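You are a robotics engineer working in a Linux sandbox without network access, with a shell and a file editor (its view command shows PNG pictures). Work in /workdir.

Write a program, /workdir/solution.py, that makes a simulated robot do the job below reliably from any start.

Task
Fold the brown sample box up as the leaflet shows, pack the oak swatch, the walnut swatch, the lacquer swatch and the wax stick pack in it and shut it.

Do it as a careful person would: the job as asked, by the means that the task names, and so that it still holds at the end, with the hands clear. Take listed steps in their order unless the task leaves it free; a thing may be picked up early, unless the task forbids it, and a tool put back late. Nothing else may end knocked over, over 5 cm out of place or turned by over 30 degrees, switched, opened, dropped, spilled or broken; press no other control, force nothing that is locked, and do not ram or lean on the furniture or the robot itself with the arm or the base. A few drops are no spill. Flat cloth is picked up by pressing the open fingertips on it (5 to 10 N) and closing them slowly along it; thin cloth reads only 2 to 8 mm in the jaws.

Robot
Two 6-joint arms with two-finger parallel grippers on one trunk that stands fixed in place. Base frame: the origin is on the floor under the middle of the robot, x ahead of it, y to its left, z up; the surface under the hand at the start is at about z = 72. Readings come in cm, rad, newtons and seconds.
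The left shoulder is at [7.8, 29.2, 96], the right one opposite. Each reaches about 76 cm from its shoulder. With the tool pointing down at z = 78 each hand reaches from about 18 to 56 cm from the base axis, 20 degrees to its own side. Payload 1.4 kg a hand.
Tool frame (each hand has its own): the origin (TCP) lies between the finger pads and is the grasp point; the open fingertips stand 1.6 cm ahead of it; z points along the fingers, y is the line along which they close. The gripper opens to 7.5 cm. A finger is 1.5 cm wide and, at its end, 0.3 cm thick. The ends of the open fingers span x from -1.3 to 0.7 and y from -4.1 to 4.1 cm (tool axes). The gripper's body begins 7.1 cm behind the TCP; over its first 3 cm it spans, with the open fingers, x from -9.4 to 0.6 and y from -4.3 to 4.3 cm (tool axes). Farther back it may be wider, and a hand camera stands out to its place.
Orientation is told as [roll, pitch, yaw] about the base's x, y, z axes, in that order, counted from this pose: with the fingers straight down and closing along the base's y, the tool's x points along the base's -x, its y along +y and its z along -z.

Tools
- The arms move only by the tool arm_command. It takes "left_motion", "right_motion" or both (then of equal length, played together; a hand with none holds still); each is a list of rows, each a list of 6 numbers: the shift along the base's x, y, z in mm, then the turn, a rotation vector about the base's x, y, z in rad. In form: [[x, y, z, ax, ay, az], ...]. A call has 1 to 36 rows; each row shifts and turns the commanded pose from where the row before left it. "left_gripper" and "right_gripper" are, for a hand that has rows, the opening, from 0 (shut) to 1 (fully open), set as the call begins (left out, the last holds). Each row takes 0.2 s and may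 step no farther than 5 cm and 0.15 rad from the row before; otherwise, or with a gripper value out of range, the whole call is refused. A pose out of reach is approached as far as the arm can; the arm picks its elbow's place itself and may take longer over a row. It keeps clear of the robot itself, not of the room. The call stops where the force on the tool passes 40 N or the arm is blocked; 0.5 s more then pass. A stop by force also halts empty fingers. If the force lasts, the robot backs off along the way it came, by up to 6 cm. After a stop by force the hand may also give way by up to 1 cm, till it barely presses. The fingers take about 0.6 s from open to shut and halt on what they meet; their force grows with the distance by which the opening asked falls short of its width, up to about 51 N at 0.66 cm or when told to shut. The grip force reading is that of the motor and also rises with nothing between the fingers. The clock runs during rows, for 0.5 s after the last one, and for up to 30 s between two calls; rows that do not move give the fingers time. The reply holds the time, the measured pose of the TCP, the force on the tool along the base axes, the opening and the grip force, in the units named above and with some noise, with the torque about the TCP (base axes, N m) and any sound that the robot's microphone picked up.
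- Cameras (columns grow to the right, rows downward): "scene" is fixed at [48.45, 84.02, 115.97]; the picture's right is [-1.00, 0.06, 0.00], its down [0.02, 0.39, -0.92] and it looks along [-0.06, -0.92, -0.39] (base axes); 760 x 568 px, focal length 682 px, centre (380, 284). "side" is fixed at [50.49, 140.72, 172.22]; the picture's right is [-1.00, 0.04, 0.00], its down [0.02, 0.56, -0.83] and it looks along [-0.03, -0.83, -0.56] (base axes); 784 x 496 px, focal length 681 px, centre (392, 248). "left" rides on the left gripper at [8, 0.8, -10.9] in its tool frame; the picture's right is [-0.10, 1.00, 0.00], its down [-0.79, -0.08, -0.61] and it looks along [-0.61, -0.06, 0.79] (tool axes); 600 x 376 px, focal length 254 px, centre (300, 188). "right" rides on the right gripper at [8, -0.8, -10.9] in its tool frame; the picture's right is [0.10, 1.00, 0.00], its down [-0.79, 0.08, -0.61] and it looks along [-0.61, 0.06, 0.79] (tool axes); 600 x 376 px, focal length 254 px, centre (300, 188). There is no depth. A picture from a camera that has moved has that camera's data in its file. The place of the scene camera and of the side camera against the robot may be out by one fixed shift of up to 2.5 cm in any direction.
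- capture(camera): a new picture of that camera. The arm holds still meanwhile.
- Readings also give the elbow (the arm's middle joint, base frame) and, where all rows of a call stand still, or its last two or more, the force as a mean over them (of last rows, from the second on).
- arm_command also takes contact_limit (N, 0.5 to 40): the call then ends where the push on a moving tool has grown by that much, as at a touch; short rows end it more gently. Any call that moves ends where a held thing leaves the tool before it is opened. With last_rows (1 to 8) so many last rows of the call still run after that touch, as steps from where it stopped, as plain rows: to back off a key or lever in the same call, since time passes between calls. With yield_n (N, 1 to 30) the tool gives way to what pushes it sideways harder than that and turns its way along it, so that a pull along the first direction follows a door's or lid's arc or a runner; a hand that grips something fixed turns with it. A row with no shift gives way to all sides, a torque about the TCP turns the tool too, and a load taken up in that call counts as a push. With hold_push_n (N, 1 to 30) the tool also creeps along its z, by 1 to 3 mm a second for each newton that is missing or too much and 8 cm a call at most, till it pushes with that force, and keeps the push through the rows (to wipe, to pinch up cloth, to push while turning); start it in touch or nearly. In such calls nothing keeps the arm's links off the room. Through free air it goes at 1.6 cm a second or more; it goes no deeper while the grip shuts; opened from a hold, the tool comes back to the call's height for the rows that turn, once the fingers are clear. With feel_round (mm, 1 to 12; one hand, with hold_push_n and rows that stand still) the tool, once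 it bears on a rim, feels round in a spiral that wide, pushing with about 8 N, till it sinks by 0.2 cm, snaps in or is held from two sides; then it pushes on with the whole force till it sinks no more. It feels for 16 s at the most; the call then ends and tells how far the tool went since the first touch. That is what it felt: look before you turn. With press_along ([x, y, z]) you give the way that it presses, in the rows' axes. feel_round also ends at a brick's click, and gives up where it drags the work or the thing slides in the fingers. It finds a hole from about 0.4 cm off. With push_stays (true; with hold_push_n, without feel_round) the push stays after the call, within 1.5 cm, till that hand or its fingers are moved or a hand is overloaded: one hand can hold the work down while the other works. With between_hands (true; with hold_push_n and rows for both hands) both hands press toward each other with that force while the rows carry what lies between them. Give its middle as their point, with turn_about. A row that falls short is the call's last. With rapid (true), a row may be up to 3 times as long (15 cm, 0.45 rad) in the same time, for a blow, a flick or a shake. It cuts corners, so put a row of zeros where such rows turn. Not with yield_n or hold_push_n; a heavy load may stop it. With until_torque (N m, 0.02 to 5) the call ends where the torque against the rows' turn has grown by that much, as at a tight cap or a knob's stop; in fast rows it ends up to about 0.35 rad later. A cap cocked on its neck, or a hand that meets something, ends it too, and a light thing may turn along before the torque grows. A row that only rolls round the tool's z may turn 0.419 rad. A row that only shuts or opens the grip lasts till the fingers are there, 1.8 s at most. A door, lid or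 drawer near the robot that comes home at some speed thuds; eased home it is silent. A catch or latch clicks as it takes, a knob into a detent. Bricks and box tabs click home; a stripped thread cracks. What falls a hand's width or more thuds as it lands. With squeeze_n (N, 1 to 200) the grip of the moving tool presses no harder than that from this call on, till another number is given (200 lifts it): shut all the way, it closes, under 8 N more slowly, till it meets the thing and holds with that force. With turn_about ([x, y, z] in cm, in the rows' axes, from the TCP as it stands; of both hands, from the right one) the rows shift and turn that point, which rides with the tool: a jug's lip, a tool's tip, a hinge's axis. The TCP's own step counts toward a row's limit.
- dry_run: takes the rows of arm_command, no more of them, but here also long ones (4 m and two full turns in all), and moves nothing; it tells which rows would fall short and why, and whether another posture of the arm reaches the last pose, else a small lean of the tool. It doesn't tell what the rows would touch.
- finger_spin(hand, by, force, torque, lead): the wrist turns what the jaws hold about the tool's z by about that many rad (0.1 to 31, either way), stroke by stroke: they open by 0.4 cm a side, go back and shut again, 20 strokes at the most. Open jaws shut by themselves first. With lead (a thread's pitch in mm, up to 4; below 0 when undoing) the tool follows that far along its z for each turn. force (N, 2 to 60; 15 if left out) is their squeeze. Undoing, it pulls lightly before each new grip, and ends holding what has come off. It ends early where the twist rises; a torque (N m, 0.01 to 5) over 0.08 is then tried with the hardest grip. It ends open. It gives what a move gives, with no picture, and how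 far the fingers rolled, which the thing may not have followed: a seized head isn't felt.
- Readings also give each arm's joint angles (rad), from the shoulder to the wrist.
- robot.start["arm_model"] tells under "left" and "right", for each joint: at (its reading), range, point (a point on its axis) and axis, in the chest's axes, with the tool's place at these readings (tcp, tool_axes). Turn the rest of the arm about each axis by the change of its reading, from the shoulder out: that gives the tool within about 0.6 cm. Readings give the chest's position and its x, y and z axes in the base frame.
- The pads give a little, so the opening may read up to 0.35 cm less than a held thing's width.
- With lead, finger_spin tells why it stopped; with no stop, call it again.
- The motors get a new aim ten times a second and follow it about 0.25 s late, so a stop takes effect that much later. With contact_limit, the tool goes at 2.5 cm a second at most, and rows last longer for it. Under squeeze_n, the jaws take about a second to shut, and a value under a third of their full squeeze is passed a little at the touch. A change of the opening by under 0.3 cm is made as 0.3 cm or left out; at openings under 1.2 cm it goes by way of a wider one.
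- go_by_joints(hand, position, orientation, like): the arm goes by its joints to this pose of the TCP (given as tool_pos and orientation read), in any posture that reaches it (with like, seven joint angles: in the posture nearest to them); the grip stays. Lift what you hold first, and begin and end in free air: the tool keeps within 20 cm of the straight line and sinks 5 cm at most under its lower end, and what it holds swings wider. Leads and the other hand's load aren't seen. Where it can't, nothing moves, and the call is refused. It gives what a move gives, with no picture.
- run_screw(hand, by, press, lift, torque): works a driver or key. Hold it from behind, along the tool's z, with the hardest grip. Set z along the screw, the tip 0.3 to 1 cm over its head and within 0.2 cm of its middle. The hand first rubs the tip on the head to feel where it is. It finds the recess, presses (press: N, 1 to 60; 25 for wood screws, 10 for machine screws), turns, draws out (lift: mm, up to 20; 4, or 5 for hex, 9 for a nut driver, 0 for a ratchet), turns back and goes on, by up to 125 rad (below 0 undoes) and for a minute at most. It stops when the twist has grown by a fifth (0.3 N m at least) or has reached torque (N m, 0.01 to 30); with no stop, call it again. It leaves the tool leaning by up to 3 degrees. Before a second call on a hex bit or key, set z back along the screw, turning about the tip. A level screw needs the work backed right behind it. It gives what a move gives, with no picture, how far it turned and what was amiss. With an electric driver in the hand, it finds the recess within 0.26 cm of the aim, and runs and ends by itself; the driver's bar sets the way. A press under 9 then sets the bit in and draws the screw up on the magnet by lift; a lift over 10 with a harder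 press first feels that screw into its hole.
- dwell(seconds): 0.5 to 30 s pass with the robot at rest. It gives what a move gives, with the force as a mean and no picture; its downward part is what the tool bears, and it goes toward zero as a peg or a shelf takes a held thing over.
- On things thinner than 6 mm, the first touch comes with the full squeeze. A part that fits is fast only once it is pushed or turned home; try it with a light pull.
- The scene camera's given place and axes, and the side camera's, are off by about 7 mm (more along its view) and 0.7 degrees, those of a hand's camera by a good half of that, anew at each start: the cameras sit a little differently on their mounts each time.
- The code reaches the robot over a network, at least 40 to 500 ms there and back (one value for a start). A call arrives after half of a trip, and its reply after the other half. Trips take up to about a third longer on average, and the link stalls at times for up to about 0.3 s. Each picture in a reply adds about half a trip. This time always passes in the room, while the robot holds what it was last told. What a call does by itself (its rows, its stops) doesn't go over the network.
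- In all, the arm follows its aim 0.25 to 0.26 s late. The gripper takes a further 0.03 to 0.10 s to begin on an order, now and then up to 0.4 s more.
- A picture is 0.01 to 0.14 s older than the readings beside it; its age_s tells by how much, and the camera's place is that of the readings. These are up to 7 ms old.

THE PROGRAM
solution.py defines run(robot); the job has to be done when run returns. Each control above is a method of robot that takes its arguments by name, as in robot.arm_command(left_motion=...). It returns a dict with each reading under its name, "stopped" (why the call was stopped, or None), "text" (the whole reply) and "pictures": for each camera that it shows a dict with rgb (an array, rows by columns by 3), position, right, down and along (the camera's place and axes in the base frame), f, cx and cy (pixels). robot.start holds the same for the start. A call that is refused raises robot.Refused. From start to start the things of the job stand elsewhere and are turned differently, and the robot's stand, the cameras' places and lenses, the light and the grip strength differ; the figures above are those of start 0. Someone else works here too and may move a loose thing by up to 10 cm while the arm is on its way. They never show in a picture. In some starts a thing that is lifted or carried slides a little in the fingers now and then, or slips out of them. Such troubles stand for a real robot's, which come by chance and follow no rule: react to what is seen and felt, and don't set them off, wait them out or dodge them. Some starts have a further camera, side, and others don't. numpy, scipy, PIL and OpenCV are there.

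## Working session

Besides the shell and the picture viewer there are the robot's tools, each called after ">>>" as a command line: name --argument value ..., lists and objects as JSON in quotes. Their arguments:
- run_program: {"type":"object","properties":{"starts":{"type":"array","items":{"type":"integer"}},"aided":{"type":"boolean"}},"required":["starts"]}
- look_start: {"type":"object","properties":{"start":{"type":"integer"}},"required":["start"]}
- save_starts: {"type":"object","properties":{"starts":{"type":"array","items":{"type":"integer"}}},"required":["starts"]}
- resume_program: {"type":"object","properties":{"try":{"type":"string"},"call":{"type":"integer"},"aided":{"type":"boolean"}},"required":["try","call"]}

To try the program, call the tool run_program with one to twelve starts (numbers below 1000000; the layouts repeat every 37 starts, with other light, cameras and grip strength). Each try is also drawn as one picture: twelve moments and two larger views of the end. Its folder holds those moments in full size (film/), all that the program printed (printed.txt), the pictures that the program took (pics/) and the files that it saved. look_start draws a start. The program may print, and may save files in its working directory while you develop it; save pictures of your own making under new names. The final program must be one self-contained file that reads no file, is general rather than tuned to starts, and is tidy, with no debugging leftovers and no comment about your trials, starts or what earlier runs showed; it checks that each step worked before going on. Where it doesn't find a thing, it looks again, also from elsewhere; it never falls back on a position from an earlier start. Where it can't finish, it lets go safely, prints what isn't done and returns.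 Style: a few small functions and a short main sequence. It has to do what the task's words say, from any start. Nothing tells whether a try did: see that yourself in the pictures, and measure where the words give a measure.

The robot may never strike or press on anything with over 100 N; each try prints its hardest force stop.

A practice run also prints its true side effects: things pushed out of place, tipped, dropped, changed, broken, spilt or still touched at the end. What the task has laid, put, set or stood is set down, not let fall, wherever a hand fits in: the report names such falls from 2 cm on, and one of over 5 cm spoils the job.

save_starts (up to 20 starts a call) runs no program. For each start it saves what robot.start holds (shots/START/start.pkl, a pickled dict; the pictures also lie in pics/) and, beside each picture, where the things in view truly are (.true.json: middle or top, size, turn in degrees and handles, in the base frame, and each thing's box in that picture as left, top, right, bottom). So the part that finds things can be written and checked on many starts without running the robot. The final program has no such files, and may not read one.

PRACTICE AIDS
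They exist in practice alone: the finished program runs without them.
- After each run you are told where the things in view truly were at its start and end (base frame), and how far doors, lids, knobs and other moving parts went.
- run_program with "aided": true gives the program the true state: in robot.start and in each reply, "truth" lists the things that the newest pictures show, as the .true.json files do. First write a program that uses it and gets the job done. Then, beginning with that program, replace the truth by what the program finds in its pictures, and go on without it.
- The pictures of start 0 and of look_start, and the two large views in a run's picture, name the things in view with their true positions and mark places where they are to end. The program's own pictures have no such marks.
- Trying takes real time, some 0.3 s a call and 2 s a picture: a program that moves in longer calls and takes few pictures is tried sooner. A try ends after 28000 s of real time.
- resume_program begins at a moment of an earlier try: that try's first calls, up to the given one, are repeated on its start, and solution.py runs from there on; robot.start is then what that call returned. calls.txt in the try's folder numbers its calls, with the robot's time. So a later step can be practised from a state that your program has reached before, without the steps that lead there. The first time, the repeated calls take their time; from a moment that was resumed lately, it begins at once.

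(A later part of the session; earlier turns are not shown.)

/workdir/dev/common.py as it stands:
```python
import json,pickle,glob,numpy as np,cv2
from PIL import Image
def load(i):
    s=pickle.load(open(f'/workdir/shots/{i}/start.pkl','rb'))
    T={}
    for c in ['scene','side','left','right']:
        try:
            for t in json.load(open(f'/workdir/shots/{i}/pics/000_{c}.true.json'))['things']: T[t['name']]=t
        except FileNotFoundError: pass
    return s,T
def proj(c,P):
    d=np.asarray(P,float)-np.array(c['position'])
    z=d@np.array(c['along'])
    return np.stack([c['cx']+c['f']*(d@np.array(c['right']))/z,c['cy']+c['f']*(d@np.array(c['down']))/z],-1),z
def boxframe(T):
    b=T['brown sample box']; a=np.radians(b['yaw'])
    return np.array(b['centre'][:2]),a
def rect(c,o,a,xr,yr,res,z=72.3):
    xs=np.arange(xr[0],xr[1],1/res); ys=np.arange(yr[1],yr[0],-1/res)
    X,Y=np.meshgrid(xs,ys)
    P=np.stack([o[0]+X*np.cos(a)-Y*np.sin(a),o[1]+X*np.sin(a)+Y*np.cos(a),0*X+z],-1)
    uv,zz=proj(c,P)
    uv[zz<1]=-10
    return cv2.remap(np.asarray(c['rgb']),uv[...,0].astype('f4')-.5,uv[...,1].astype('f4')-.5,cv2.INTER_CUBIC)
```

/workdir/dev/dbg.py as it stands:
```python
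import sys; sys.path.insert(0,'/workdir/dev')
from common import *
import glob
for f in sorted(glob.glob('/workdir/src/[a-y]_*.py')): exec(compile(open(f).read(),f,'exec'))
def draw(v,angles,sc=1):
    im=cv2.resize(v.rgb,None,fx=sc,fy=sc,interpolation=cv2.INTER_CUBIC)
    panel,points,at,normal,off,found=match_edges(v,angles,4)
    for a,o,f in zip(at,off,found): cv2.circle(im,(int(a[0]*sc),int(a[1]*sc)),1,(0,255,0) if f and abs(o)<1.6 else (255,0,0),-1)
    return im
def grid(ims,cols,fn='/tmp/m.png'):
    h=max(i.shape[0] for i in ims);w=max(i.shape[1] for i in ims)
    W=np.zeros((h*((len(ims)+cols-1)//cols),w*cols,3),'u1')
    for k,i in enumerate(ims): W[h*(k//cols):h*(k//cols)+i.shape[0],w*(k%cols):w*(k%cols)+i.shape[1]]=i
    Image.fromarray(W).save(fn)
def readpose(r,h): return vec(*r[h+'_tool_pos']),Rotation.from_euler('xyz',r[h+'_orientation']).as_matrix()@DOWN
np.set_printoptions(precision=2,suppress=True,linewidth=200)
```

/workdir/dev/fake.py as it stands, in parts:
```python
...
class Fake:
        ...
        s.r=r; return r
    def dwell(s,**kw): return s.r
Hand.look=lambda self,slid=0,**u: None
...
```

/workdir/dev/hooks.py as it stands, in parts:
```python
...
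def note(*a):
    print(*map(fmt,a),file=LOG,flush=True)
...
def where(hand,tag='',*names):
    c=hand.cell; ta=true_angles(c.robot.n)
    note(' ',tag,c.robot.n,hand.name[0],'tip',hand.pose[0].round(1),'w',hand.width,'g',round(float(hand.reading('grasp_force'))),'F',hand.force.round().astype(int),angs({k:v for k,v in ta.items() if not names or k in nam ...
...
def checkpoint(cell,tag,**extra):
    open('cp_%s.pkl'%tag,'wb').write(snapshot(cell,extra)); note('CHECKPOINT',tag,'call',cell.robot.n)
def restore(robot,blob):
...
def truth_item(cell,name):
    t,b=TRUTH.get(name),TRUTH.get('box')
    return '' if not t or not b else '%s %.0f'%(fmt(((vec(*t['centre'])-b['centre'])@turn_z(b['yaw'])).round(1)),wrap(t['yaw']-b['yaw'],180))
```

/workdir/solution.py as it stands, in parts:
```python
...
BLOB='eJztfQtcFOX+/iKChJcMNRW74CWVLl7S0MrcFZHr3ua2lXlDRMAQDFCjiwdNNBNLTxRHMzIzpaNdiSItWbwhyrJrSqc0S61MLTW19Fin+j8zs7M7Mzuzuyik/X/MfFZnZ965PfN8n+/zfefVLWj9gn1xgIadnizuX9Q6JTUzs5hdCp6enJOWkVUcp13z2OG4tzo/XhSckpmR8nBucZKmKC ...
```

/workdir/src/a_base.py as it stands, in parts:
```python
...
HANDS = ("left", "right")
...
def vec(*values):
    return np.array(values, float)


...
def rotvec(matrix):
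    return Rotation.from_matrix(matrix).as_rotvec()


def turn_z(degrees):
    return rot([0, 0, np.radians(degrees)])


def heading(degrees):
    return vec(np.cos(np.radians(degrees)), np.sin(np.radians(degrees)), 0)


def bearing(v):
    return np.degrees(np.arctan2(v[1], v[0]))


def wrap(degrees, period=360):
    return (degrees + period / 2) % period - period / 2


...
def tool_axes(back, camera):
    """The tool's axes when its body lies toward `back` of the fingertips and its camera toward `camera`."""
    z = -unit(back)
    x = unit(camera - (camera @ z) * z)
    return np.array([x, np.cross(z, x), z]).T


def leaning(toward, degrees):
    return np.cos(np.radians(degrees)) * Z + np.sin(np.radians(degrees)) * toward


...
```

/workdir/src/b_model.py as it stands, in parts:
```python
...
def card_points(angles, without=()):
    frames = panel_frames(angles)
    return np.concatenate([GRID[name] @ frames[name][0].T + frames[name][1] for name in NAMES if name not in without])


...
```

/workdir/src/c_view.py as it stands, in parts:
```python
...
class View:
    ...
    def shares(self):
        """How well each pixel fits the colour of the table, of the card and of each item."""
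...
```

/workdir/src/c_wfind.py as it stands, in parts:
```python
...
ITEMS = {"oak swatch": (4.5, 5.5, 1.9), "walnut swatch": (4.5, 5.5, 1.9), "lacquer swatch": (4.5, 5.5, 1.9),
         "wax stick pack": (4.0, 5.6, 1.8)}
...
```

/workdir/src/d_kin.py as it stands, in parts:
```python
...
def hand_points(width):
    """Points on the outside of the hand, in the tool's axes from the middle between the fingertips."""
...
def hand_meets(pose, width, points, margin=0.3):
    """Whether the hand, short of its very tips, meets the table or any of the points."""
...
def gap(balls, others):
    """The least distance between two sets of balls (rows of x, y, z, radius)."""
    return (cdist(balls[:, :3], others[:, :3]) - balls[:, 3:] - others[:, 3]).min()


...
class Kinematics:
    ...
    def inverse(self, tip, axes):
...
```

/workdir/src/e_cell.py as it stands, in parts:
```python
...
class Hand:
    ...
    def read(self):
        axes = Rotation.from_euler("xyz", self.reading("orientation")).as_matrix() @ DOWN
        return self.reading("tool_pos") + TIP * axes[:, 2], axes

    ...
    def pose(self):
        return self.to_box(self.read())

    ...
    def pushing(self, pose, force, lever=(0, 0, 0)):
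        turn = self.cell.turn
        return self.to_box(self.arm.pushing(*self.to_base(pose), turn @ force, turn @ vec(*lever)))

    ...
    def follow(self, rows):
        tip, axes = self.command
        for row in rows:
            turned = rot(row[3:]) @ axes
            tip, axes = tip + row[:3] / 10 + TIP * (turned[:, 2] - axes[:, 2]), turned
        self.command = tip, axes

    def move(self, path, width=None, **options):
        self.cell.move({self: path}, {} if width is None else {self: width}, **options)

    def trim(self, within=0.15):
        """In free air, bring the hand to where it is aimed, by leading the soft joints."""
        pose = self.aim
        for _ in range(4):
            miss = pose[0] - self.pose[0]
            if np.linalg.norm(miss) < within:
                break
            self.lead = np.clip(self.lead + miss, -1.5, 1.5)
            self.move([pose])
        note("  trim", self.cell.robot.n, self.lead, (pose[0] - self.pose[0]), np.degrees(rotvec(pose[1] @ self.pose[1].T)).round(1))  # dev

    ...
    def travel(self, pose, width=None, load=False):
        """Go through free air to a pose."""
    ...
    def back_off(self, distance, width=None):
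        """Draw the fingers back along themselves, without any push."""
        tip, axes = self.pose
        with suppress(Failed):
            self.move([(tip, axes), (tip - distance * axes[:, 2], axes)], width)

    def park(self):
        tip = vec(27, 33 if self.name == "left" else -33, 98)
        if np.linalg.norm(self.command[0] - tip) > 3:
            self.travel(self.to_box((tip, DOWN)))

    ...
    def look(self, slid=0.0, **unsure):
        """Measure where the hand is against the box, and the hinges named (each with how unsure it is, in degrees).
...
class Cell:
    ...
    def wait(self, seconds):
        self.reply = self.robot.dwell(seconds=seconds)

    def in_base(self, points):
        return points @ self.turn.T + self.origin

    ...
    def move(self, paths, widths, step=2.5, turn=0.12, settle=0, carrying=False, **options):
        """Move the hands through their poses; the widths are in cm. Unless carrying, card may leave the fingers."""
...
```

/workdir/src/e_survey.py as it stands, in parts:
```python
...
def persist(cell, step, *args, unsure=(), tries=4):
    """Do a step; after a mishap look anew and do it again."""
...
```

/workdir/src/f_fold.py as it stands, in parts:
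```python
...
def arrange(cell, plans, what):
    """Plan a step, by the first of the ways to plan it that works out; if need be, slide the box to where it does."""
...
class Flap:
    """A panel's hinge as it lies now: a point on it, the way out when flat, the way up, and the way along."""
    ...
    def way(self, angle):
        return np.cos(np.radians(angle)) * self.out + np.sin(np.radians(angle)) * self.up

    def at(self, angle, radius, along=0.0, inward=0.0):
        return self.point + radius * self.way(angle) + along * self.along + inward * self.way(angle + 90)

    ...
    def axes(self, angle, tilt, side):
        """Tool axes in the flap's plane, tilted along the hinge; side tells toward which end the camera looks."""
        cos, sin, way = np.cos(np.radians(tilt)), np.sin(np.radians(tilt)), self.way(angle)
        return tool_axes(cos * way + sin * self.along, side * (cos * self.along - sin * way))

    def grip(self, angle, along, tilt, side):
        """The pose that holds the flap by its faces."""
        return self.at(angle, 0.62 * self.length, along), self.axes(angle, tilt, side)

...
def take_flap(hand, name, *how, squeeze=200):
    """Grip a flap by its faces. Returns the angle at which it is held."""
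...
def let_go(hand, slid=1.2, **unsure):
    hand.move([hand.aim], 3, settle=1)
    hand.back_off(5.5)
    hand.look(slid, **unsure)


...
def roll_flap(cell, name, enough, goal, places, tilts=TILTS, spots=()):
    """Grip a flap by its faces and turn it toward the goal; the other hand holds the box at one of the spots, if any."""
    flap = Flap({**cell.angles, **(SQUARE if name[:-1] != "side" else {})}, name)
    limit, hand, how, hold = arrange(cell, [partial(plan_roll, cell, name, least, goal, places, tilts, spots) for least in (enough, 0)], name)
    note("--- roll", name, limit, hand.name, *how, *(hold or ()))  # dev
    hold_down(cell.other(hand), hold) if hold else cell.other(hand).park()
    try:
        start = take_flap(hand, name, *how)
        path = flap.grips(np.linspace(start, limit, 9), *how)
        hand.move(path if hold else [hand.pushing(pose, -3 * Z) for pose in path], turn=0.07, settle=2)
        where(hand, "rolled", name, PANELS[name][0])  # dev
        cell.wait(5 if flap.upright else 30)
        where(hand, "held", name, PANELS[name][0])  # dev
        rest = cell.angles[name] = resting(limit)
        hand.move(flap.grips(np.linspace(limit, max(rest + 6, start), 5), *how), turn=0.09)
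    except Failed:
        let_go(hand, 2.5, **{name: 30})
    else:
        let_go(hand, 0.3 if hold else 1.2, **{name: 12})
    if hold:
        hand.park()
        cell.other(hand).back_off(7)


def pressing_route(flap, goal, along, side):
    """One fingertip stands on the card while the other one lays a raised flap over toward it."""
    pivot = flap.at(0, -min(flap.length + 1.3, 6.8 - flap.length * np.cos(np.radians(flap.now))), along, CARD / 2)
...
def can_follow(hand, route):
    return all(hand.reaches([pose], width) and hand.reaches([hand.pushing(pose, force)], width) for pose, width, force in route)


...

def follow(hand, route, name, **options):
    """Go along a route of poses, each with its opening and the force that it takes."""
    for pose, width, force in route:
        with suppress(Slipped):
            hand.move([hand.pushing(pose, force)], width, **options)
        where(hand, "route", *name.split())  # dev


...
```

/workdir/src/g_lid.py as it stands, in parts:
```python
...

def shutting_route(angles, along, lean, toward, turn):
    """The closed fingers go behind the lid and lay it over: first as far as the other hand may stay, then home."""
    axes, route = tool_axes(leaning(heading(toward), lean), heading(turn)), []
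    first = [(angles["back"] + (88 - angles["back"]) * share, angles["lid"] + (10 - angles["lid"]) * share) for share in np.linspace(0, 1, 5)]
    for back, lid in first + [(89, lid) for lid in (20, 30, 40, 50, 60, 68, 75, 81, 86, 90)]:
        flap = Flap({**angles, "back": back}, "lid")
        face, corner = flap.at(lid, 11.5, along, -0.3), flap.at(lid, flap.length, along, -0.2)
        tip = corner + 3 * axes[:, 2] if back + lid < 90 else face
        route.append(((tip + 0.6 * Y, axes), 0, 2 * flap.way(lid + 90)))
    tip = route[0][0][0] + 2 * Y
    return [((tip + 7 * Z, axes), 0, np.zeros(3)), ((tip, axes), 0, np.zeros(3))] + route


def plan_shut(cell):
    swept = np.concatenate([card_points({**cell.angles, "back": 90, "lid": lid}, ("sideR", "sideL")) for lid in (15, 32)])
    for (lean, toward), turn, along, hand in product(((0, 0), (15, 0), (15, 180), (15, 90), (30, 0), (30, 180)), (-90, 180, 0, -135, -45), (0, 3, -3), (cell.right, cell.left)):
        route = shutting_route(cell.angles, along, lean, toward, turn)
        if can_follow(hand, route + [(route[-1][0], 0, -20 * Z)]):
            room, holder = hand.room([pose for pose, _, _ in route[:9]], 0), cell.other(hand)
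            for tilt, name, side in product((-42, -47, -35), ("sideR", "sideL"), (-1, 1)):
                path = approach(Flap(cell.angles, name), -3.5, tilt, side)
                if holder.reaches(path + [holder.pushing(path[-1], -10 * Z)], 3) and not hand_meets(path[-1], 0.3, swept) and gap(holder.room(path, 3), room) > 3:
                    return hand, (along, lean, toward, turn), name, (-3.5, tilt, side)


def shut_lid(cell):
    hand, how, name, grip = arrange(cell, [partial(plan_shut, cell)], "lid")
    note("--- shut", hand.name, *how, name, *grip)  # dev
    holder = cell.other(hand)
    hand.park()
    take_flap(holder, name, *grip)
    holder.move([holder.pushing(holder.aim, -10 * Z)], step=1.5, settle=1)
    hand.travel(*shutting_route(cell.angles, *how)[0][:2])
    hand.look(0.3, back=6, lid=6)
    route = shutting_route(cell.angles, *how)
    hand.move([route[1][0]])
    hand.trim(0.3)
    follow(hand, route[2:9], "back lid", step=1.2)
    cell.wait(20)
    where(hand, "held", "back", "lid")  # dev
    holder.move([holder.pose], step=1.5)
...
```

View /tmp/m.png

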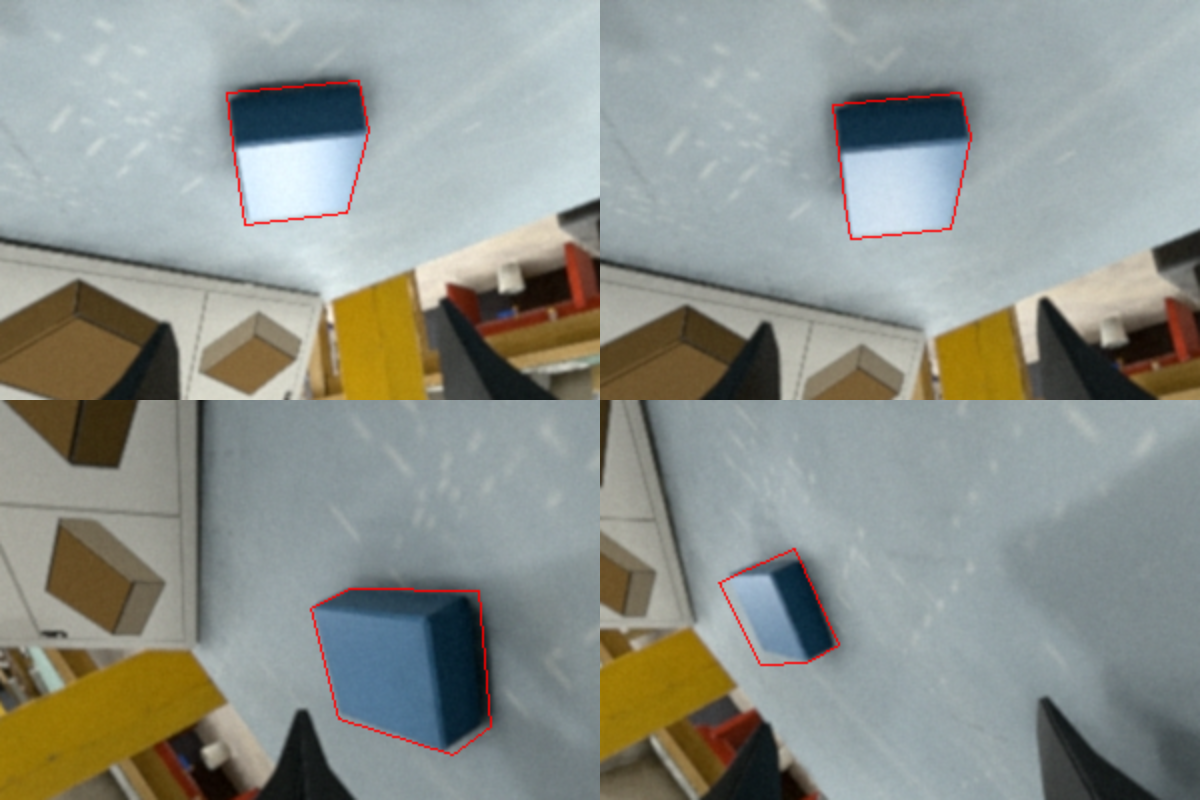

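```bash
cd /workdir && cat > /tmp/t2.py <<'E'
exec(open('/workdir/dev/dbg.py').read())
S,T=load(17); K=Kinematics(S,'left'); print(K.limits.round(2).tolist(), K.points[0])
for lean in (36,42,46,50,54,60):
    out=[]
    for r in range(62,76,1):
        d=heading(-10); tip=K.points[0]*vec(1,1,0)+r*d+73*Z
        ax=tool_axes(leaning(-d,lean),-d); j=K.inverse(tip,ax); out.append('%d:%.2f'%(r,j[2]))
    print(lean,' '.join(out), 'low',(hand_points(7.5)@ax[2]).min().round(1), K.inverse(K.points[0]*vec(1,1,0)+66*d+73*Z,ax).round(2))
rows=[]
for i in range(37):
    S,T=load(i); Ks=[Kinematics(S,h) for h in HANDS]
    for n in ITEMS:
        c=vec(*T[n]['centre']); rs=[np.linalg.norm((c-k.points[0])[:2]) for k in Ks]; k=Ks[int(np.argmin(rs))]
        rows.append((min(rs),i,n[:3],HANDS[int(np.argmin(rs))],c[:2].round().tolist(),round(wrap(T[n]['yaw']-bearing(c-k.points[0]),180))))
for r in sorted(rows)[::-1][:30]: print('%.1f'%r[0],*r[1:])
E
python3 /tmp/t2.py
```

```text
[[-2.58, 3.02], [-1.54, 2.06], [0.03, 3.05], [-1.54, 1.54], [0.03, 3.11], [-2.06, 2.06]] [ 6.   29.99 91.91]
36 62:0.94 63:0.82 64:0.66 65:0.38 66:0.24 67:0.24 68:0.24 69:0.24 70:0.24 71:0.24 72:0.24 73:0.24 74:0.24 75:0.24 low -0.4 [ 0.17  1.56  0.24  0.71  1.57 -0.  ]
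42 62:1.17 63:1.08 64:0.98 65:0.86 66:0.72 67:0.52 68:0.24 69:0.24 70:0.24 71:0.24 72:0.24 73:0.24 74:0.24 75:0.24 low -0.4 [ 0.17  1.36  0.72  0.33  1.57 -0.  ]
46 62:1.29 63:1.21 64:1.12 65:1.03 66:0.92 67:0.79 68:0.63 69:0.24 70:0.24 71:0.24 72:0.24 73:0.24 74:0.24 75:0.24 low -0.4 [ 0.17  1.28  0.92  0.14  1.57 -0.  ]
50 62:1.39 63:1.32 64:1.24 65:1.16 66:1.06 67:0.96 68:0.84 69:0.69 70:0.47 71:0.24 72:0.24 73:0.24 74:0.24 75:0.24 low -0.5 [ 0.17  1.24  1.06 -0.03  1.57 -0.  ]
54 62:1.48 63:1.41 64:1.34 65:1.26 66:1.18 67:1.09 68:0.99 69:0.87 70:0.74 71:0.54 72:0.24 73:0.24 74:0.24 75:0.24 low -1.1 [ 0.17  1.21  1.18 -0.19  1.57 -0.  ]
60 62:1.58 63:1.51 64:1.45 65:1.38 66:1.31 67:1.23 68:1.14 69:1.05 70:0.95 71:0.83 72:0.67 73:0.43 74:0.24 75:0.24 low -2.8 [ 0.17  1.19  1.31 -0.41  1.57 -0.  ]
72.0 12 oak left [78.0, 22.0] -72
71.9 4 wal left [76.0, 14.0] 88
70.1 3 wax left [74.0, 14.0] 18
70.0 15 wax left [74.0, 14.0] 35
69.8 17 lac left [75.0, 20.0] -73
69.5 34 wax left [71.0, 6.0] 52
69.1 14 wal left [71.0, 6.0] -72
68.9 8 wal left [70.0, 6.0] -56
68.1 2 wax left [69.0, 4.0] 64
67.6 26 wax left [69.0, 5.0] 67
67.6 3 wal left [68.0, 2.0] 56
67.3 34 wal left [73.0, 20.0] 61
66.6 35 wal left [70.0, 11.0] -77
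66.2 35 oak left [72.0, 27.0] -11
66.1 19 lac left [68.0, 7.0] -61
65.7 4 lac left [65.0, 2.0] 85
65.3 18 wal left [68.0, 11.0] -32
64.7 22 wax left [65.0, 3.0] 35
64.5 34 lac right [65.0, -4.0] -29
64.4 23 wax right [66.0, -6.0] 9
64.2 17 wax left [66.0, 8.0] -53
64.1 9 wax right [64.0, -4.0] -17
63.5 31 oak left [68.0, 18.0] 57
63.3 10 wax left [66.0, 11.0] 66
62.7 4 oak left [67.0, 17.0] -41
62.2 16 wal left [66.0, 14.0] -75
62.0 12 wal left [65.0, 11.0] 82
61.4 31 wax left [62.0, 5.0] -19
61.4 18 lac left [60.0, 1.0] 42
61.2 14 wax left [60.0, 2.0] -43
```

```bash
cd /workdir && python3 - <<'E'
p='src/f_fold.py'; s=open(p).read()
a=s.index("        take_flap(hand, name, *how)\n        tip, axes = Flap(cell.angles, name).grip(cell.angles[name] + 4, *how)")
b=s.index("def follow(hand, route")
s=s[:a]+'''        take_flap(hand, name, *how)
        slide(hand, shift * shares[count - 1], swing * shares[count - 1])
        where(hand, "steered", name)  # dev
        let_go(hand)


def slide(hand, shift, swing):
    """Shift and turn the box that the hand grips; the pads and the card give way by a few degrees."""
    cell, (tip, axes), give = hand.cell, hand.pose, np.clip(swing, -4, 4)
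    hand.move([(turn_z(share * swing) @ tip + share * shift + 0.2 * Z, turn_z(share * (swing + give)) @ axes)
               for share in np.linspace(0.1, 1, 10)], step=1.2, turn=0.05, settle=1)
    hand.trim(0.6, 4)
    turn = turn_z(np.degrees(rotvec(hand.pose[1] @ axes.T)[2]) - give)
    cell.origin, cell.turn = cell.in_base((hand.pose[0] - turn @ tip) * vec(1, 1, 0)), cell.turn @ turn
    hand.lead = np.zeros(3)
    hand.move([hand.pose], step=1.5)


'''+s[b:]
open(p,'w').write(s)
p='src/e_cell.py'; s=open(p).read()
s=s.replace('''    def trim(self, within=0.15):
        """In free air, bring the hand to where it is aimed, by leading the soft joints."""''','''    def trim(self, within=0.15, most=1.5):
        """Bring the hand to where it is aimed, by leading the soft joints."""''').replace("np.clip(self.lead + miss, -1.5, 1.5)","np.clip(self.lead + miss, -most, most)")
open(p,'w').write(s)
E
cat > dev/x13.py <<'E'
def job(robot):
    cell=restore(robot,BLOB); L,R=cell.left,cell.right
    cell.items["lacquer swatch"]=(vec(67.6,19.8,72),90)
    with suppress(Failed): persist(cell,pack,'lacquer swatch',tries=1); note('PACKED',truth_item(cell,'lacquer swatch'))
    checkpoint(cell,'packed')
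    shut_lid(cell)
    checkpoint(cell,'shut')
    cell.wait(10); L.park(); R.park(); cell.robot.capture(camera='scene')
E
dev/go x13.py 17 cp.pkl
```

```text
--- carry lacquer swatch left 90 42 1 [3.2,-2.6,0.3] -180
PACKED [-30.1,-28.6,2.3] 83
CHECKPOINT packed call 996
--- arrange lid (40, -13) -180
--- steer sideR right 11 3 0 -1
--- shut right 3 15 90 -90 sideR -3.5 -47 -1
CHECKPOINT shut call 1040
Traceback (most recent call last):
  File "<string>", line 74, in run
  File "<string>", line 8, in job
  File "<string>", line 21, in __getattr__
AttributeError: 'Fake' object has no attribute 'capture'

END front=90 top=79 fearR=90 sideR=91 inner=179 fearL=90 sideL=89 back=32 wingR=93 tuck=104 wingL=93

3.8s
```

>>> resume_program --try "057_start17" --call 980 --aided true

```text
start 17: the program ran to its end; ended at 2136 s after 69 calls; force stops 0; side effects: samples lid is still touched; picture: runs/059_start17/film.png
truly, at the start (base frame, cm): brown sample box middle [38.3, -12.4, 72.1], turned -134.0 degrees; oak swatch middle [55.4, 20.8, 72.9], turned 96.0 degrees; brown sample box inside top [38.4, -12.6, 72.3], turned -134.0 degrees; walnut swatch middle [44.4, 15.7, 72.9], turned 167.0 degrees; lacquer swatch middle [75.2, 20.5, 72.9], turned 99.0 degrees; wax stick pack middle [66.4, 8.3, 72.9], turned 107.0 degrees; brown sample box front wall middle [31.1, -5.4, 72.1], turned to -0.0 degrees (shut 90.0, open 0.0); brown sample box wall top middle [29.2, -3.6, 72.1], turned to -0.0 degrees (shut 90.0, open 0.0); brown sample box right front ear middle [23.3, -13.2, 72.1], turned to -0.0 degrees (shut 90.0, open 0.0); brown sample box right side middle [30.6, -20.3, 72.1], turned to 0.0 degrees (shut 90.0, open 0.0); brown sample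 box inner wall middle [27.3, -1.7, 72.1], turned to 0.0 degrees (shut 90.0, open 0.0); brown sample box left front ear middle [38.6, 2.6, 72.1], turned to -0.0 degrees (shut 90.0, open 0.0); brown sample box left side middle [46.0, -4.5, 72.1], turned to 0.0 degrees (shut 90.0, open 0.0); brown sample box back wall middle [45.5, -19.4, 72.1], turned to -0.0 degrees (shut 90.0, open 0.0); brown sample box right back ear middle [37.8, -27.3, 72.1], turned to 0.0 degrees (shut 90.0, open 0.0); brown sample box left back ear middle [53.1, -11.5, 72.1], turned to 0.0 degrees (shut 90.0, open 0.0)
truly, at the end (base frame, cm): brown sample box middle [43.1, -2.3, 72.1], turned 159.0 degrees; oak swatch middle [39.0, -5.6, 73.2], turned -21.0 degrees; brown sample box inside top [43.1, -2.5, 72.3], turned 159.0 degrees; walnut swatch middle [45.0, -6.8, 73.2], turned -21.0 degrees; lacquer swatch middle [41.0, 0.0, 73.2], turned -22.0 degrees; wax stick pack middle [46.6, -1.7, 74.1], turned -21.0 degrees; brown sample box lid middle [39.5, -11.6, 82.8], turned to 48.4 degrees (shut 90.0, open 0.0); brown sample box lid flap middle [40.5, -9.2, 89.2], turned to 104.0 degrees (shut 90.0, open 0.0); brown sample box right lid wing middle [32.6, -7.0, 82.9], turned to 92.6 degrees (shut 90.0, open 0.0); brown sample box left lid wing middle [47.7, -12.9, 82.9], turned to 93.4 degrees (shut 90.0, open 0.0); brown sample box back wall middle [39.8, -11.0, 73.9], turned to 48.3 degrees (shut 90.0, open 0.0); brown sample box right back ear middle [34.9, -7.1, 74.4], turned to 88.2 degrees (shut 90.0, open 0.0); brown sample box left back ear middle [46.1, -11.5, 74.6], turned to 85.7 degrees (shut 90.0, open 0.0); brown sample box right side middle [35.1, 0.7, 74.5], turned to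 91.6 degrees (shut 90.0, open 0.0); brown sample box left side middle [51.2, -5.5, 74.5], turned to 88.8 degrees (shut 90.0, open 0.0); brown sample box wall top middle [45.8, 4.5, 76.9], turned to 79.4 degrees (shut 90.0, open 0.0)
truly, parts that move: brown sample box front wall turns from 90 (shut) to 0 (open) degrees: -0 at the start, -0 to 89.5 on the way, 89.5 at the end; brown sample box wall top turns from 90 (shut) to 0 (open) degrees: -0 at the start, -0 to 79.4 on the way, 79.4 at the end; brown sample box right front ear turns from 90 (shut) to 0 (open) degrees: -0 at the start, -0 to -0 on the way, -0 at the end; brown sample box right side turns from 90 (shut) to 0 (open) degrees: 0 at the start, 0 to 91.7 on the way, 91.6 at the end; brown sample box inner wall turns from 90 (shut) to 0 (open) degrees: 0 at the start, 0 to 99.6 on the way, 99.6 at the end; brown sample box left front ear turns from 90 (shut) to 0 (open) degrees: -0 at the start, -0 to -0 on the way, -0 at the end; brown sample box left side turns from 90 (shut) to 0 (open) degrees: 0 at the start, 0 to 88.8 on the way, 88.8 at the end; brown sample box back wall turns from 90 (shut) to 0 (open) degrees: -0 at the start, -0 to 90.5 on the way, 48.3 at the end
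```

```bash
cd /workdir && dev/log
```

```text
--- carry lacquer swatch left 90 42 1 [3.2,-2.6,0.3] -180
  sight 983 lacquer swatch [0.5,0.6,-0.4] 1.45
  sight 986 lacquer swatch [0.4,-0.0,-0.2] 2.81
  picked 989 l tip [-30.1,-28.2,0.5] w 4.53 g 14 F [-1,1,0]  boxerr [0.7,-0.3] -0.5
look 992 l 0.75 off [-0.4,-0.5,0.3] [-1.1,-3.2,-1.1] boxerr [0.3,0.2] 0.6
  set 997 l tip [2.7,0.1,2.1] w 4.46 g 9 F [1,-4,6]  boxerr [0.1,0.8] 1.6
PACKED [2.8,-0.9,2.1] 1
CHECKPOINT packed call 999
--- arrange lid (40, -13) -180
--- steer sideR right 11 3 0 -1
look 1002 r 0.84 off [0.2,-0.3,-0.4] [2.1,1.0,-2.8] boxerr [0.1,0.5] -0.4 sideR 93/91
  around 1006 r tip [8.3,2.9,3.2] w 2.98 g 0 F [0,-1,1] sideR=91 boxerr [0.1,0.5] -0.4
  gripped 1007 r tip [8.3,3.0,3.2] w 0.23 g 53 F [1,-1,1] sideR=92 boxerr [-0.2,0.4] -0.4
  steered 1009 r tip [8.2,2.9,3.3] w 0.2 g 53 F [1,-1,0] sideR=92 boxerr [-0.5,1.2] -5.0
look 1012 r 0.87 off [0.2,-0.3,-0.3] [1.8,0.7,-2.6] boxerr [-0.0,0.4] -1.0
--- shut right 3 0 0 -90 sideR -3.5 -47 -1
look 1015 l 0.7 off [-0.4,-0.2,0.3] [-2.0,-3.6,-0.9] boxerr [0.0,0.2] -0.5 sideR 92/92
  around 1018 l tip [8.6,-3.3,3.1] w 2.95 g 0 F [1,0,0] sideR=92 boxerr [0.0,0.2] -0.5
  gripped 1019 l tip [8.4,-3.1,3.2] w 0.21 g 53 F [1,0,1] sideR=92 boxerr [0.0,0.3] -0.5
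look 1022 r 0.59 off [0.2,-0.1,-0.3] [2.5,0.8,-3.1] boxerr [-0.2,0.3] -1.0 back 25/31 lid 1/-0
  route 1024 r tip [3.0,25.0,5.3] w 0.0 g 41 F [-1,1,-1] back=31 boxerr [-0.2,0.3] -1.0
  route 1025 r tip [2.9,21.5,9.8] w 0.0 g 41 F [1,0,0] lid=2 back=46 boxerr [-0.2,0.3] -1.0
  route 1026 r tip [3.1,17.0,13.4] w 0.0 g 40 F [-1,0,0] lid=5 back=60 boxerr [-0.2,0.3] -1.0
  route 1027 r tip [3.0,11.5,15.4] w 0.0 g 41 F [0,1,0] lid=8 back=75 boxerr [-0.2,0.3] -1.0
  route 1028 r tip [2.9,6.4,16.3] w 0.0 g 41 F [2,2,1] lid=9 back=90 boxerr [-0.2,0.3] -1.0
  route 1029 r tip [3.2,4.4,15.9] w 0.0 g 40 F [0,1,1] lid=18 back=90 boxerr [-0.2,0.3] -1.0
  route 1030 r tip [3.2,2.7,15.0] w 0.0 g 40 F [1,1,0] lid=27 back=90 boxerr [-0.2,0.3] -1.0
  held 1031 r tip [3.1,2.7,15.0] w 0.0 g 40 F [0,2,1] lid=28 back=90 boxerr [-0.3,0.3] -1.0
  holder off 1034 r tip [3.1,2.6,15.0] w 0.0 g 41 F [1,1,0] lid=27 back=90 boxerr [-0.2,0.2] -1.0
  route 1036 r tip [3.2,0.9,13.9] w 0.0 g 40 F [-1,0,1] wingR=93 tuck=103 lid=20 wingL=93 back=88 boxerr [0.1,-3.7] -13.0
  route 1037 r tip [3.3,-0.5,12.5] w 0.0 g 41 F [1,1,0] wingR=93 tuck=103 lid=21 wingL=93 back=90 boxerr [-0.1,-4.8] -16.0
  route 1038 r tip [3.3,-1.6,10.9] w 0.0 g 41 F [-1,0,1] wingR=93 tuck=103 lid=20 wingL=93 back=87 boxerr [-0.7,-7.0] -20.0
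  route 1039 r tip [3.4,-2.2,9.4] w 0.0 g 41 F [2,1,0] wingR=93 tuck=103 lid=20 wingL=93 back=90 boxerr [-0.8,-7.2] -20.0
  route 1040 r tip [3.4,-2.5,8.1] w 0.0 g 41 F [2,2,1] wingR=93 tuck=103 lid=19 wingL=93 back=89 boxerr [-1.1,-8.1] -21.0
  route 1041 r tip [3.2,-2.6,6.8] w 0.0 g 41 F [0,1,1] wingR=93 tuck=103 lid=17 wingL=93 back=81 boxerr [-1.9,-9.6] -23.0
  route 1042 r tip [3.3,-2.8,5.9] w 0.0 g 41 F [0,1,1] wingR=93 tuck=103 lid=18 wingL=93 back=82 boxerr [-1.9,-9.6] -23.0
  route 1043 r tip [3.4,-2.8,5.3] w 0.0 g 41 F [-1,1,2] wingR=93 tuck=103 lid=18 wingL=93 back=82 boxerr [-1.9,-9.6] -23.0
  route 1044 r tip [3.4,-2.8,5.2] w 0.0 g 41 F [1,1,5] wingR=93 tuck=103 lid=18 wingL=93 back=82 boxerr [-1.9,-9.6] -23.0
  route 1045 r tip [3.5,-2.7,5.1] w 0.0 g 41 F [0,1,9] wingR=93 tuck=103 lid=19 wingL=93 back=82 boxerr [-1.9,-9.6] -23.0
  route 1046 r tip [3.8,-2.3,4.9] w 0.0 g 41 F [0,2,14] wingR=93 tuck=103 lid=25 wingL=93 back=76 boxerr [-1.9,-9.6] -23.0
  route 1047 r tip [6.2,-0.1,2.1] w 0.0 g 41 F [-2,1,5] wingR=93 tuck=104 lid=88 wingL=93 back=19 boxerr [-1.3,-10.3] -22.0
look 1049 r 0.09 off [0.2,-0.1,-0.3] [2.5,0.8,-3.1] boxerr [-2.2,-11.7] -20.0 lid 90/48 back 90/48
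Traceback (most recent call last):
  File "solution.py", line 1846, in run
    try: job(robot)
  File "solution.py", line 1859, in job
    shut_lid(cell)
  File "solution.py", line 1578, in shut_lid
    hand.look(1, lid=10, back=4)
  File "solution.py", line 911, in look
    raise Lost("the box is not where it should be")
<run_path>.Lost: the box is not where it should be

END wingR=93 tuck=104 lid=48 wingL=93 back=48 sideR=92 front=90 top=79 inner=179 sideL=89 fearR=90 fearL=90
```

```bash
cd /workdir && python3 - <<'E'
p='src/g_lid.py'; s=open(p).read()
a=s.index("def shutting_route")
s=s[:a]+'''def shutting_route(angles, along, lean, toward, turn):
    """The closed fingers go behind the lid and lay it over: first as far as the other hand may stay, then home."""
    axes, route = tool_axes(leaning(heading(toward), lean), heading(turn)), []
    first = [(angles["back"] + (88 - angles["back"]) * share, angles["lid"] + (10 - angles["lid"]) * share) for share in np.linspace(0, 1, 5)]
    for back, lid in first + [(89, lid) for lid in (20, 30, 40, 50, 60, 68, 75, 81, 86, 90)]:
        flap = Flap({**angles, "back": back}, "lid")
        face, corner, inward = flap.at(lid, 11.5, along, -0.3), flap.at(lid, flap.length, along, -0.2), flap.way(lid + 90)
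        tip = corner + 3 * axes[:, 2] if axes[:, 2] @ inward < 0 else face
        route.append(((tip + 0.5 * Y, axes), 0, 2 * inward))
    tip = route[0][0][0] + 2 * Y
    return [((tip - 7 * axes[:, 2], axes), 0, np.zeros(3)), ((tip, axes), 0, np.zeros(3))] + route


def bracing_route(along, lean, toward, turn):
    """The slightly open fingertips bear on the outer edge of the front wall's top."""
    tip, axes = vec(along, -7.25, 4.9), tool_axes(leaning(heading(toward), lean), heading(turn))
    return [((tip - back * axes[:, 2], axes), 0.9, vec(0, push / 4, -push)) for back, push in ((7, 0), (1.3, 0), (0, 3), (0, 15))]


def plan_shut(cell):
    hand, holder = cell.right, cell.left
    swept = np.concatenate([card_points({**cell.angles, "back": 90, "lid": lid}, ("front", "top", "inner")) for lid in (30, 45, 60)])
    braces = [how for how in product((0, -2.5), (35, 45), (-90, -65, -115), (0, 180, -30))
              if can_follow(holder, bracing_route(*how)) and not hand_meets(bracing_route(*how)[-1][0], 0.9, swept)]
    for (lean, toward), turn, along in product(((0, 0), (15, 90), (15, 45), (25, 60), (15, 0), (30, 0), (15, 180)), (0, -30, 30, -60), (0, 2.5)):
        route = shutting_route(cell.angles, along, lean, toward, turn)
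        if can_follow(hand, route + [(route[-1][0], 0, -20 * Z)]):
            room = hand.room([pose for pose, _, _ in route[6:12]], 0)
            for brace in braces:
                pose, width, force = bracing_route(*brace)[-1]
                if gap(holder.room([pose, holder.pushing(pose, force)], width), room) > 3:
                    return (along, lean, toward, turn), brace


def shut_lid(cell):
    how, brace = arrange(cell, [partial(plan_shut, cell)], "lid")
    note("--- shut", *how, *brace)  # dev
    hand, holder, route = cell.right, cell.left, bracing_route(*brace)
    hand.park()
    holder.travel(*route[0][:2])
    holder.look(0.4, back=6)
    holder.move([route[1][0]], step=1.5)
    holder.trim()
    follow(holder, route[2:], "front", step=0.8, settle=1)
    hand.travel(*shutting_route(cell.angles, *how)[0][:2])
    hand.look(0.3, back=6, lid=6)
    route = shutting_route(cell.angles, *how)
    hand.move([route[1][0]])
    hand.trim(0.3)
    follow(hand, route[2:12], "back lid", step=1.2)
    cell.wait(20)
    where(hand, "held", "back", "lid")  # dev
    holder.back_off(9)
    where(hand, 'holder off', 'back', 'lid')  # dev
    holder.park()
    follow(hand, route[12:], "back lid tuck wingR wingL", step=0.8)
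    follow(hand, [(route[-1][0], 0, -force * Z) for force in (5, 10, 15, 22)], "back lid tuck wingR wingL", step=1, settle=2)
    cell.angles.update(back=90, lid=90)
    hand.move([route[-1][0], (route[-1][0][0] + 8 * Z, route[-1][0][1])], step=1)
    hand.look(1, lid=10, back=4)
'''
open(p,'w').write(s)
E
cat > dev/x13.py <<'E'
def job(robot):
    cell=restore(robot,BLOB); L,R=cell.left,cell.right
    with suppress(Lost): shut_lid(cell)
    checkpoint(cell,'shut')
    cell.wait(10); L.park(); R.park(); cell.robot.capture(camera='scene')
E
sed -i 's/^    def dwell(s,\*\*kw): return s.r/    def dwell(s,**kw): return s.r\n    def capture(s,**kw): return s.r/' dev/fake.py
dev/cp 059 1012; dev/go x13.py 17 cp.pkl
```

```text
/workdir/runs/059_start17
--- shut 2.5 15 0 30 0 35 -90 0
CHECKPOINT shut call 1044
END front=90 top=79 fearR=90 sideR=92 inner=179 fearL=90 sideL=89 back=31 wingR=93 tuck=104 wingL=93

0.8s
```

>>> resume_program --try "059_start17" --call 1012 --aided true

```text
start 17: the program ran to its end; ended at 2145 s after 37 calls; force stops 0; side effects: none; picture: runs/060_start17/film.png
truly, at the start (base frame, cm): brown sample box middle [38.3, -12.4, 72.1], turned -134.0 degrees; oak swatch middle [55.4, 20.8, 72.9], turned 96.0 degrees; brown sample box inside top [38.4, -12.6, 72.3], turned -134.0 degrees; walnut swatch middle [44.4, 15.7, 72.9], turned 167.0 degrees; lacquer swatch middle [75.2, 20.5, 72.9], turned 99.0 degrees; wax stick pack middle [66.4, 8.3, 72.9], turned 107.0 degrees; brown sample box front wall middle [31.1, -5.4, 72.1], turned to -0.0 degrees (shut 90.0, open 0.0); brown sample box wall top middle [29.2, -3.6, 72.1], turned to -0.0 degrees (shut 90.0, open 0.0); brown sample box right front ear middle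 [23.3, -13.2, 72.1], turned to -0.0 degrees (shut 90.0, open 0.0); brown sample box right side middle [30.6, -20.3, 72.1], turned to 0.0 degrees (shut 90.0, open 0.0); brown sample box inner wall middle [27.3, -1.7, 72.1], turned to 0.0 degrees (shut 90.0, open 0.0); brown sample box left front ear middle [38.6, 2.6, 72.1], turned to -0.0 degrees (shut 90.0, open 0.0); brown sample box left side middle [46.0, -4.5, 72.1], turned to 0.0 degrees (shut 90.0, open 0.0); brown sample box back wall middle [45.5, -19.4, 72.1], turned to -0.0 degrees (shut 90.0, open 0.0); brown sample box right back ear middle [37.8, -27.3, 72.1], turned to 0.0 degrees (shut 90.0, open 0.0); brown sample box left back ear middle [53.1, -11.5, 72.1], turned to 0.0 degrees (shut 90.0, open 0.0)
truly, at the end (base frame, cm): brown sample box middle [40.9, -14.4, 72.1], turned 178.0 degrees; oak swatch middle [38.2, -18.8, 73.2], turned -2.0 degrees; brown sample box inside top [40.9, -14.6, 72.3], turned 178.0 degrees; walnut swatch middle [44.1, -17.8, 73.2], turned -2.0 degrees; lacquer swatch middle [38.1, -13.2, 74.2], turned -2.0 degrees; wax stick pack middle [44.0, -12.4, 74.1], turned -2.0 degrees; brown sample box right lid wing middle [32.6, -20.7, 82.4], turned to 92.5 degrees (shut 90.0, open 0.0); brown sample box lid flap middle [40.8, -19.0, 88.5], turned to 103.3 degrees (shut 90.0, open 0.0); brown sample box lid middle [40.6, -22.8, 82.7], turned to 55.5 degrees (shut 90.0, open 0.0); brown sample box right back ear middle [34.7, -21.6, 74.4], turned to 88.3 degrees (shut 90.0, open 0.0); brown sample box left lid wing middle [48.8, -21.3, 82.4], turned to 93.1 degrees (shut 90.0, open 0.0); brown sample box back wall middle [40.6, -23.5, 74.0], turned to 52.1 degrees (shut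 90.0, open 0.0); brown sample box right side middle [32.3, -14.1, 74.5], turned to 91.6 degrees (shut 90.0, open 0.0); brown sample box left back ear middle [46.7, -22.1, 74.5], turned to 86.7 degrees (shut 90.0, open 0.0); brown sample box wall top middle [41.2, -7.1, 76.9], turned to 79.4 degrees (shut 90.0, open 0.0); brown sample box left side middle [49.6, -14.7, 74.5], turned to 89.5 degrees (shut 90.0, open 0.0)
truly, parts that move: brown sample box front wall turns from 90 (shut) to 0 (open) degrees: -0 at the start, -0 to 90.6 on the way, 89.5 at the end; brown sample box wall top turns from 90 (shut) to 0 (open) degrees: -0 at the start, -0 to 79.4 on the way, 79.4 at the end; brown sample box right front ear turns from 90 (shut) to 0 (open) degrees: -0 at the start, -0 to -0 on the way, -0 at the end; brown sample box right side turns from 90 (shut) to 0 (open) degrees: 0 at the start, 0 to 91.7 on the way, 91.6 at the end; brown sample box inner wall turns from 90 (shut) to 0 (open) degrees: 0 at the start, 0 to 99.6 on the way, 99.6 at the end; brown sample box left front ear turns from 90 (shut) to 0 (open) degrees: -0 at the start, -0 to -0 on the way, -0 at the end; brown sample box left side turns from 90 (shut) to 0 (open) degrees: 0 at the start, 0 to 89.5 on the way, 89.5 at the end; brown sample box back wall turns from 90 (shut) to 0 (open) degrees: -0 at the start, -0 to 90.5 on the way, 52.1 at the end
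```

```bash
cd /workdir && dev/log
```

```text
--- shut 2.5 15 0 30 0 35 -90 0
look 1015 l 0.74 off [-0.3,-0.1,0.1] [-1.9,-3.1,-0.8] boxerr [-0.1,-0.1] -0.4 back 33/31
  route 1018 l tip [0.0,-7.5,4.7] w 1.0 g 0 F [3,-3,3] front=90 boxerr [-0.2,0.1] -0.4
  route 1019 l tip [0.1,-7.6,4.5] w 1.03 g 2 F [1,-6,16] front=91 boxerr [-0.2,0.1] -0.4
look 1021 r 0.82 off [0.1,-0.1,-0.6] [4.6,0.1,-2.5] boxerr [0.1,-0.0] -0.3 back 29/31 lid 1/-0
  route 1023 r tip [1.5,26.0,7.0] w 0.0 g 41 F [0,4,3]  boxerr [0.1,-0.0] -0.3
  route 1024 r tip [1.4,22.3,11.2] w 0.0 g 41 F [-1,1,1] lid=3 boxerr [0.1,-0.0] -0.3
  route 1025 r tip [1.4,17.2,14.3] w 0.0 g 41 F [2,2,2] back=62 lid=6 boxerr [0.1,-0.0] -0.3
  route 1026 r tip [1.3,11.5,15.8] w 0.0 g 41 F [1,1,0] back=78 lid=9 boxerr [0.1,-0.0] -0.3
  route 1027 r tip [1.9,6.2,16.3] w 0.0 g 40 F [1,1,0] back=90 lid=11 boxerr [0.1,-0.0] -0.3
  route 1028 r tip [1.9,4.3,15.8] w 0.0 g 40 F [0,1,0] back=90 lid=19 boxerr [0.1,-0.0] -0.3
  route 1029 r tip [2.1,2.4,15.0] w 0.0 g 41 F [3,3,1] back=90 lid=27 boxerr [0.1,-0.0] -0.3
  route 1030 r tip [2.2,0.9,14.0] w 0.0 g 41 F [0,3,0] lid=35 boxerr [0.1,-0.0] -0.3
  route 1031 r tip [2.4,-0.5,12.5] w 0.0 g 42 F [-1,1,1] lid=46 boxerr [0.1,-0.0] -0.3
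  route 1032 r tip [2.4,-1.9,10.8] w 0.0 g 41 F [1,2,0] lid=56 boxerr [0.1,-0.0] -0.3
  held 1033 r tip [2.4,-1.9,10.8] w 0.0 g 41 F [0,1,1] lid=56 boxerr [0.1,-0.0] -0.3
  holder off 1034 r tip [2.4,-1.9,10.8] w 0.0 g 41 F [1,0,1] back=90 lid=56 boxerr [0.1,-0.0] -0.3
  route 1036 r tip [2.4,-2.6,9.7] w 0.0 g 40 F [0,1,1] back=90 wingR=93 lid=63 tuck=104 wingL=93 boxerr [0.1,-0.0] -0.3
  route 1037 r tip [2.4,-3.1,8.3] w 0.0 g 41 F [0,1,1] back=90 wingR=93 lid=70 tuck=104 wingL=93 boxerr [0.1,-0.0] -0.3
  route 1038 r tip [2.5,-3.3,7.2] w 0.0 g 40 F [1,0,1] back=90 wingR=93 lid=77 tuck=104 wingL=93 boxerr [0.1,-0.0] -0.3
  route 1039 r tip [2.4,-3.5,6.0] w 0.0 g 41 F [2,2,1] back=90 wingR=93 lid=83 tuck=103 wingL=93 boxerr [0.1,-0.0] -0.3
  route 1040 r tip [2.4,-3.5,5.3] w 0.0 g 40 F [1,0,1] back=90 wingR=93 lid=87 tuck=103 wingL=93 boxerr [0.1,-0.0] -0.3
  route 1041 r tip [2.5,-3.4,4.7] w 0.0 g 41 F [0,0,2] back=90 wingR=93 lid=90 tuck=103 wingL=93 boxerr [0.1,-0.0] -0.3
  route 1042 r tip [2.8,-3.4,4.2] w 0.0 g 41 F [-3,0,5] back=90 wingR=93 lid=93 tuck=103 wingL=93 boxerr [0.1,-0.0] -0.3
  route 1043 r tip [2.9,-3.4,4.1] w 0.0 g 41 F [-2,0,8] back=90 wingR=93 lid=93 tuck=104 wingL=93 boxerr [0.1,-0.0] -0.3
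  route 1044 r tip [3.0,-3.4,4.0] w 0.0 g 41 F [-1,-1,16] back=90 wingR=93 lid=93 tuck=104 wingL=93 boxerr [0.1,-0.0] -0.3
look 1046 r 0.67 off [0.1,-0.1,-1.0] [4.4,1.8,-2.5] boxerr [0.4,0.6] -0.4 lid 81/62 back 89/82
CHECKPOINT shut call 1046
END sideR=92 top=79 back=52 wingR=92 front=90 lid=56 sideL=90 tuck=103 wingL=93 inner=179 fearR=90 fearL=90
```

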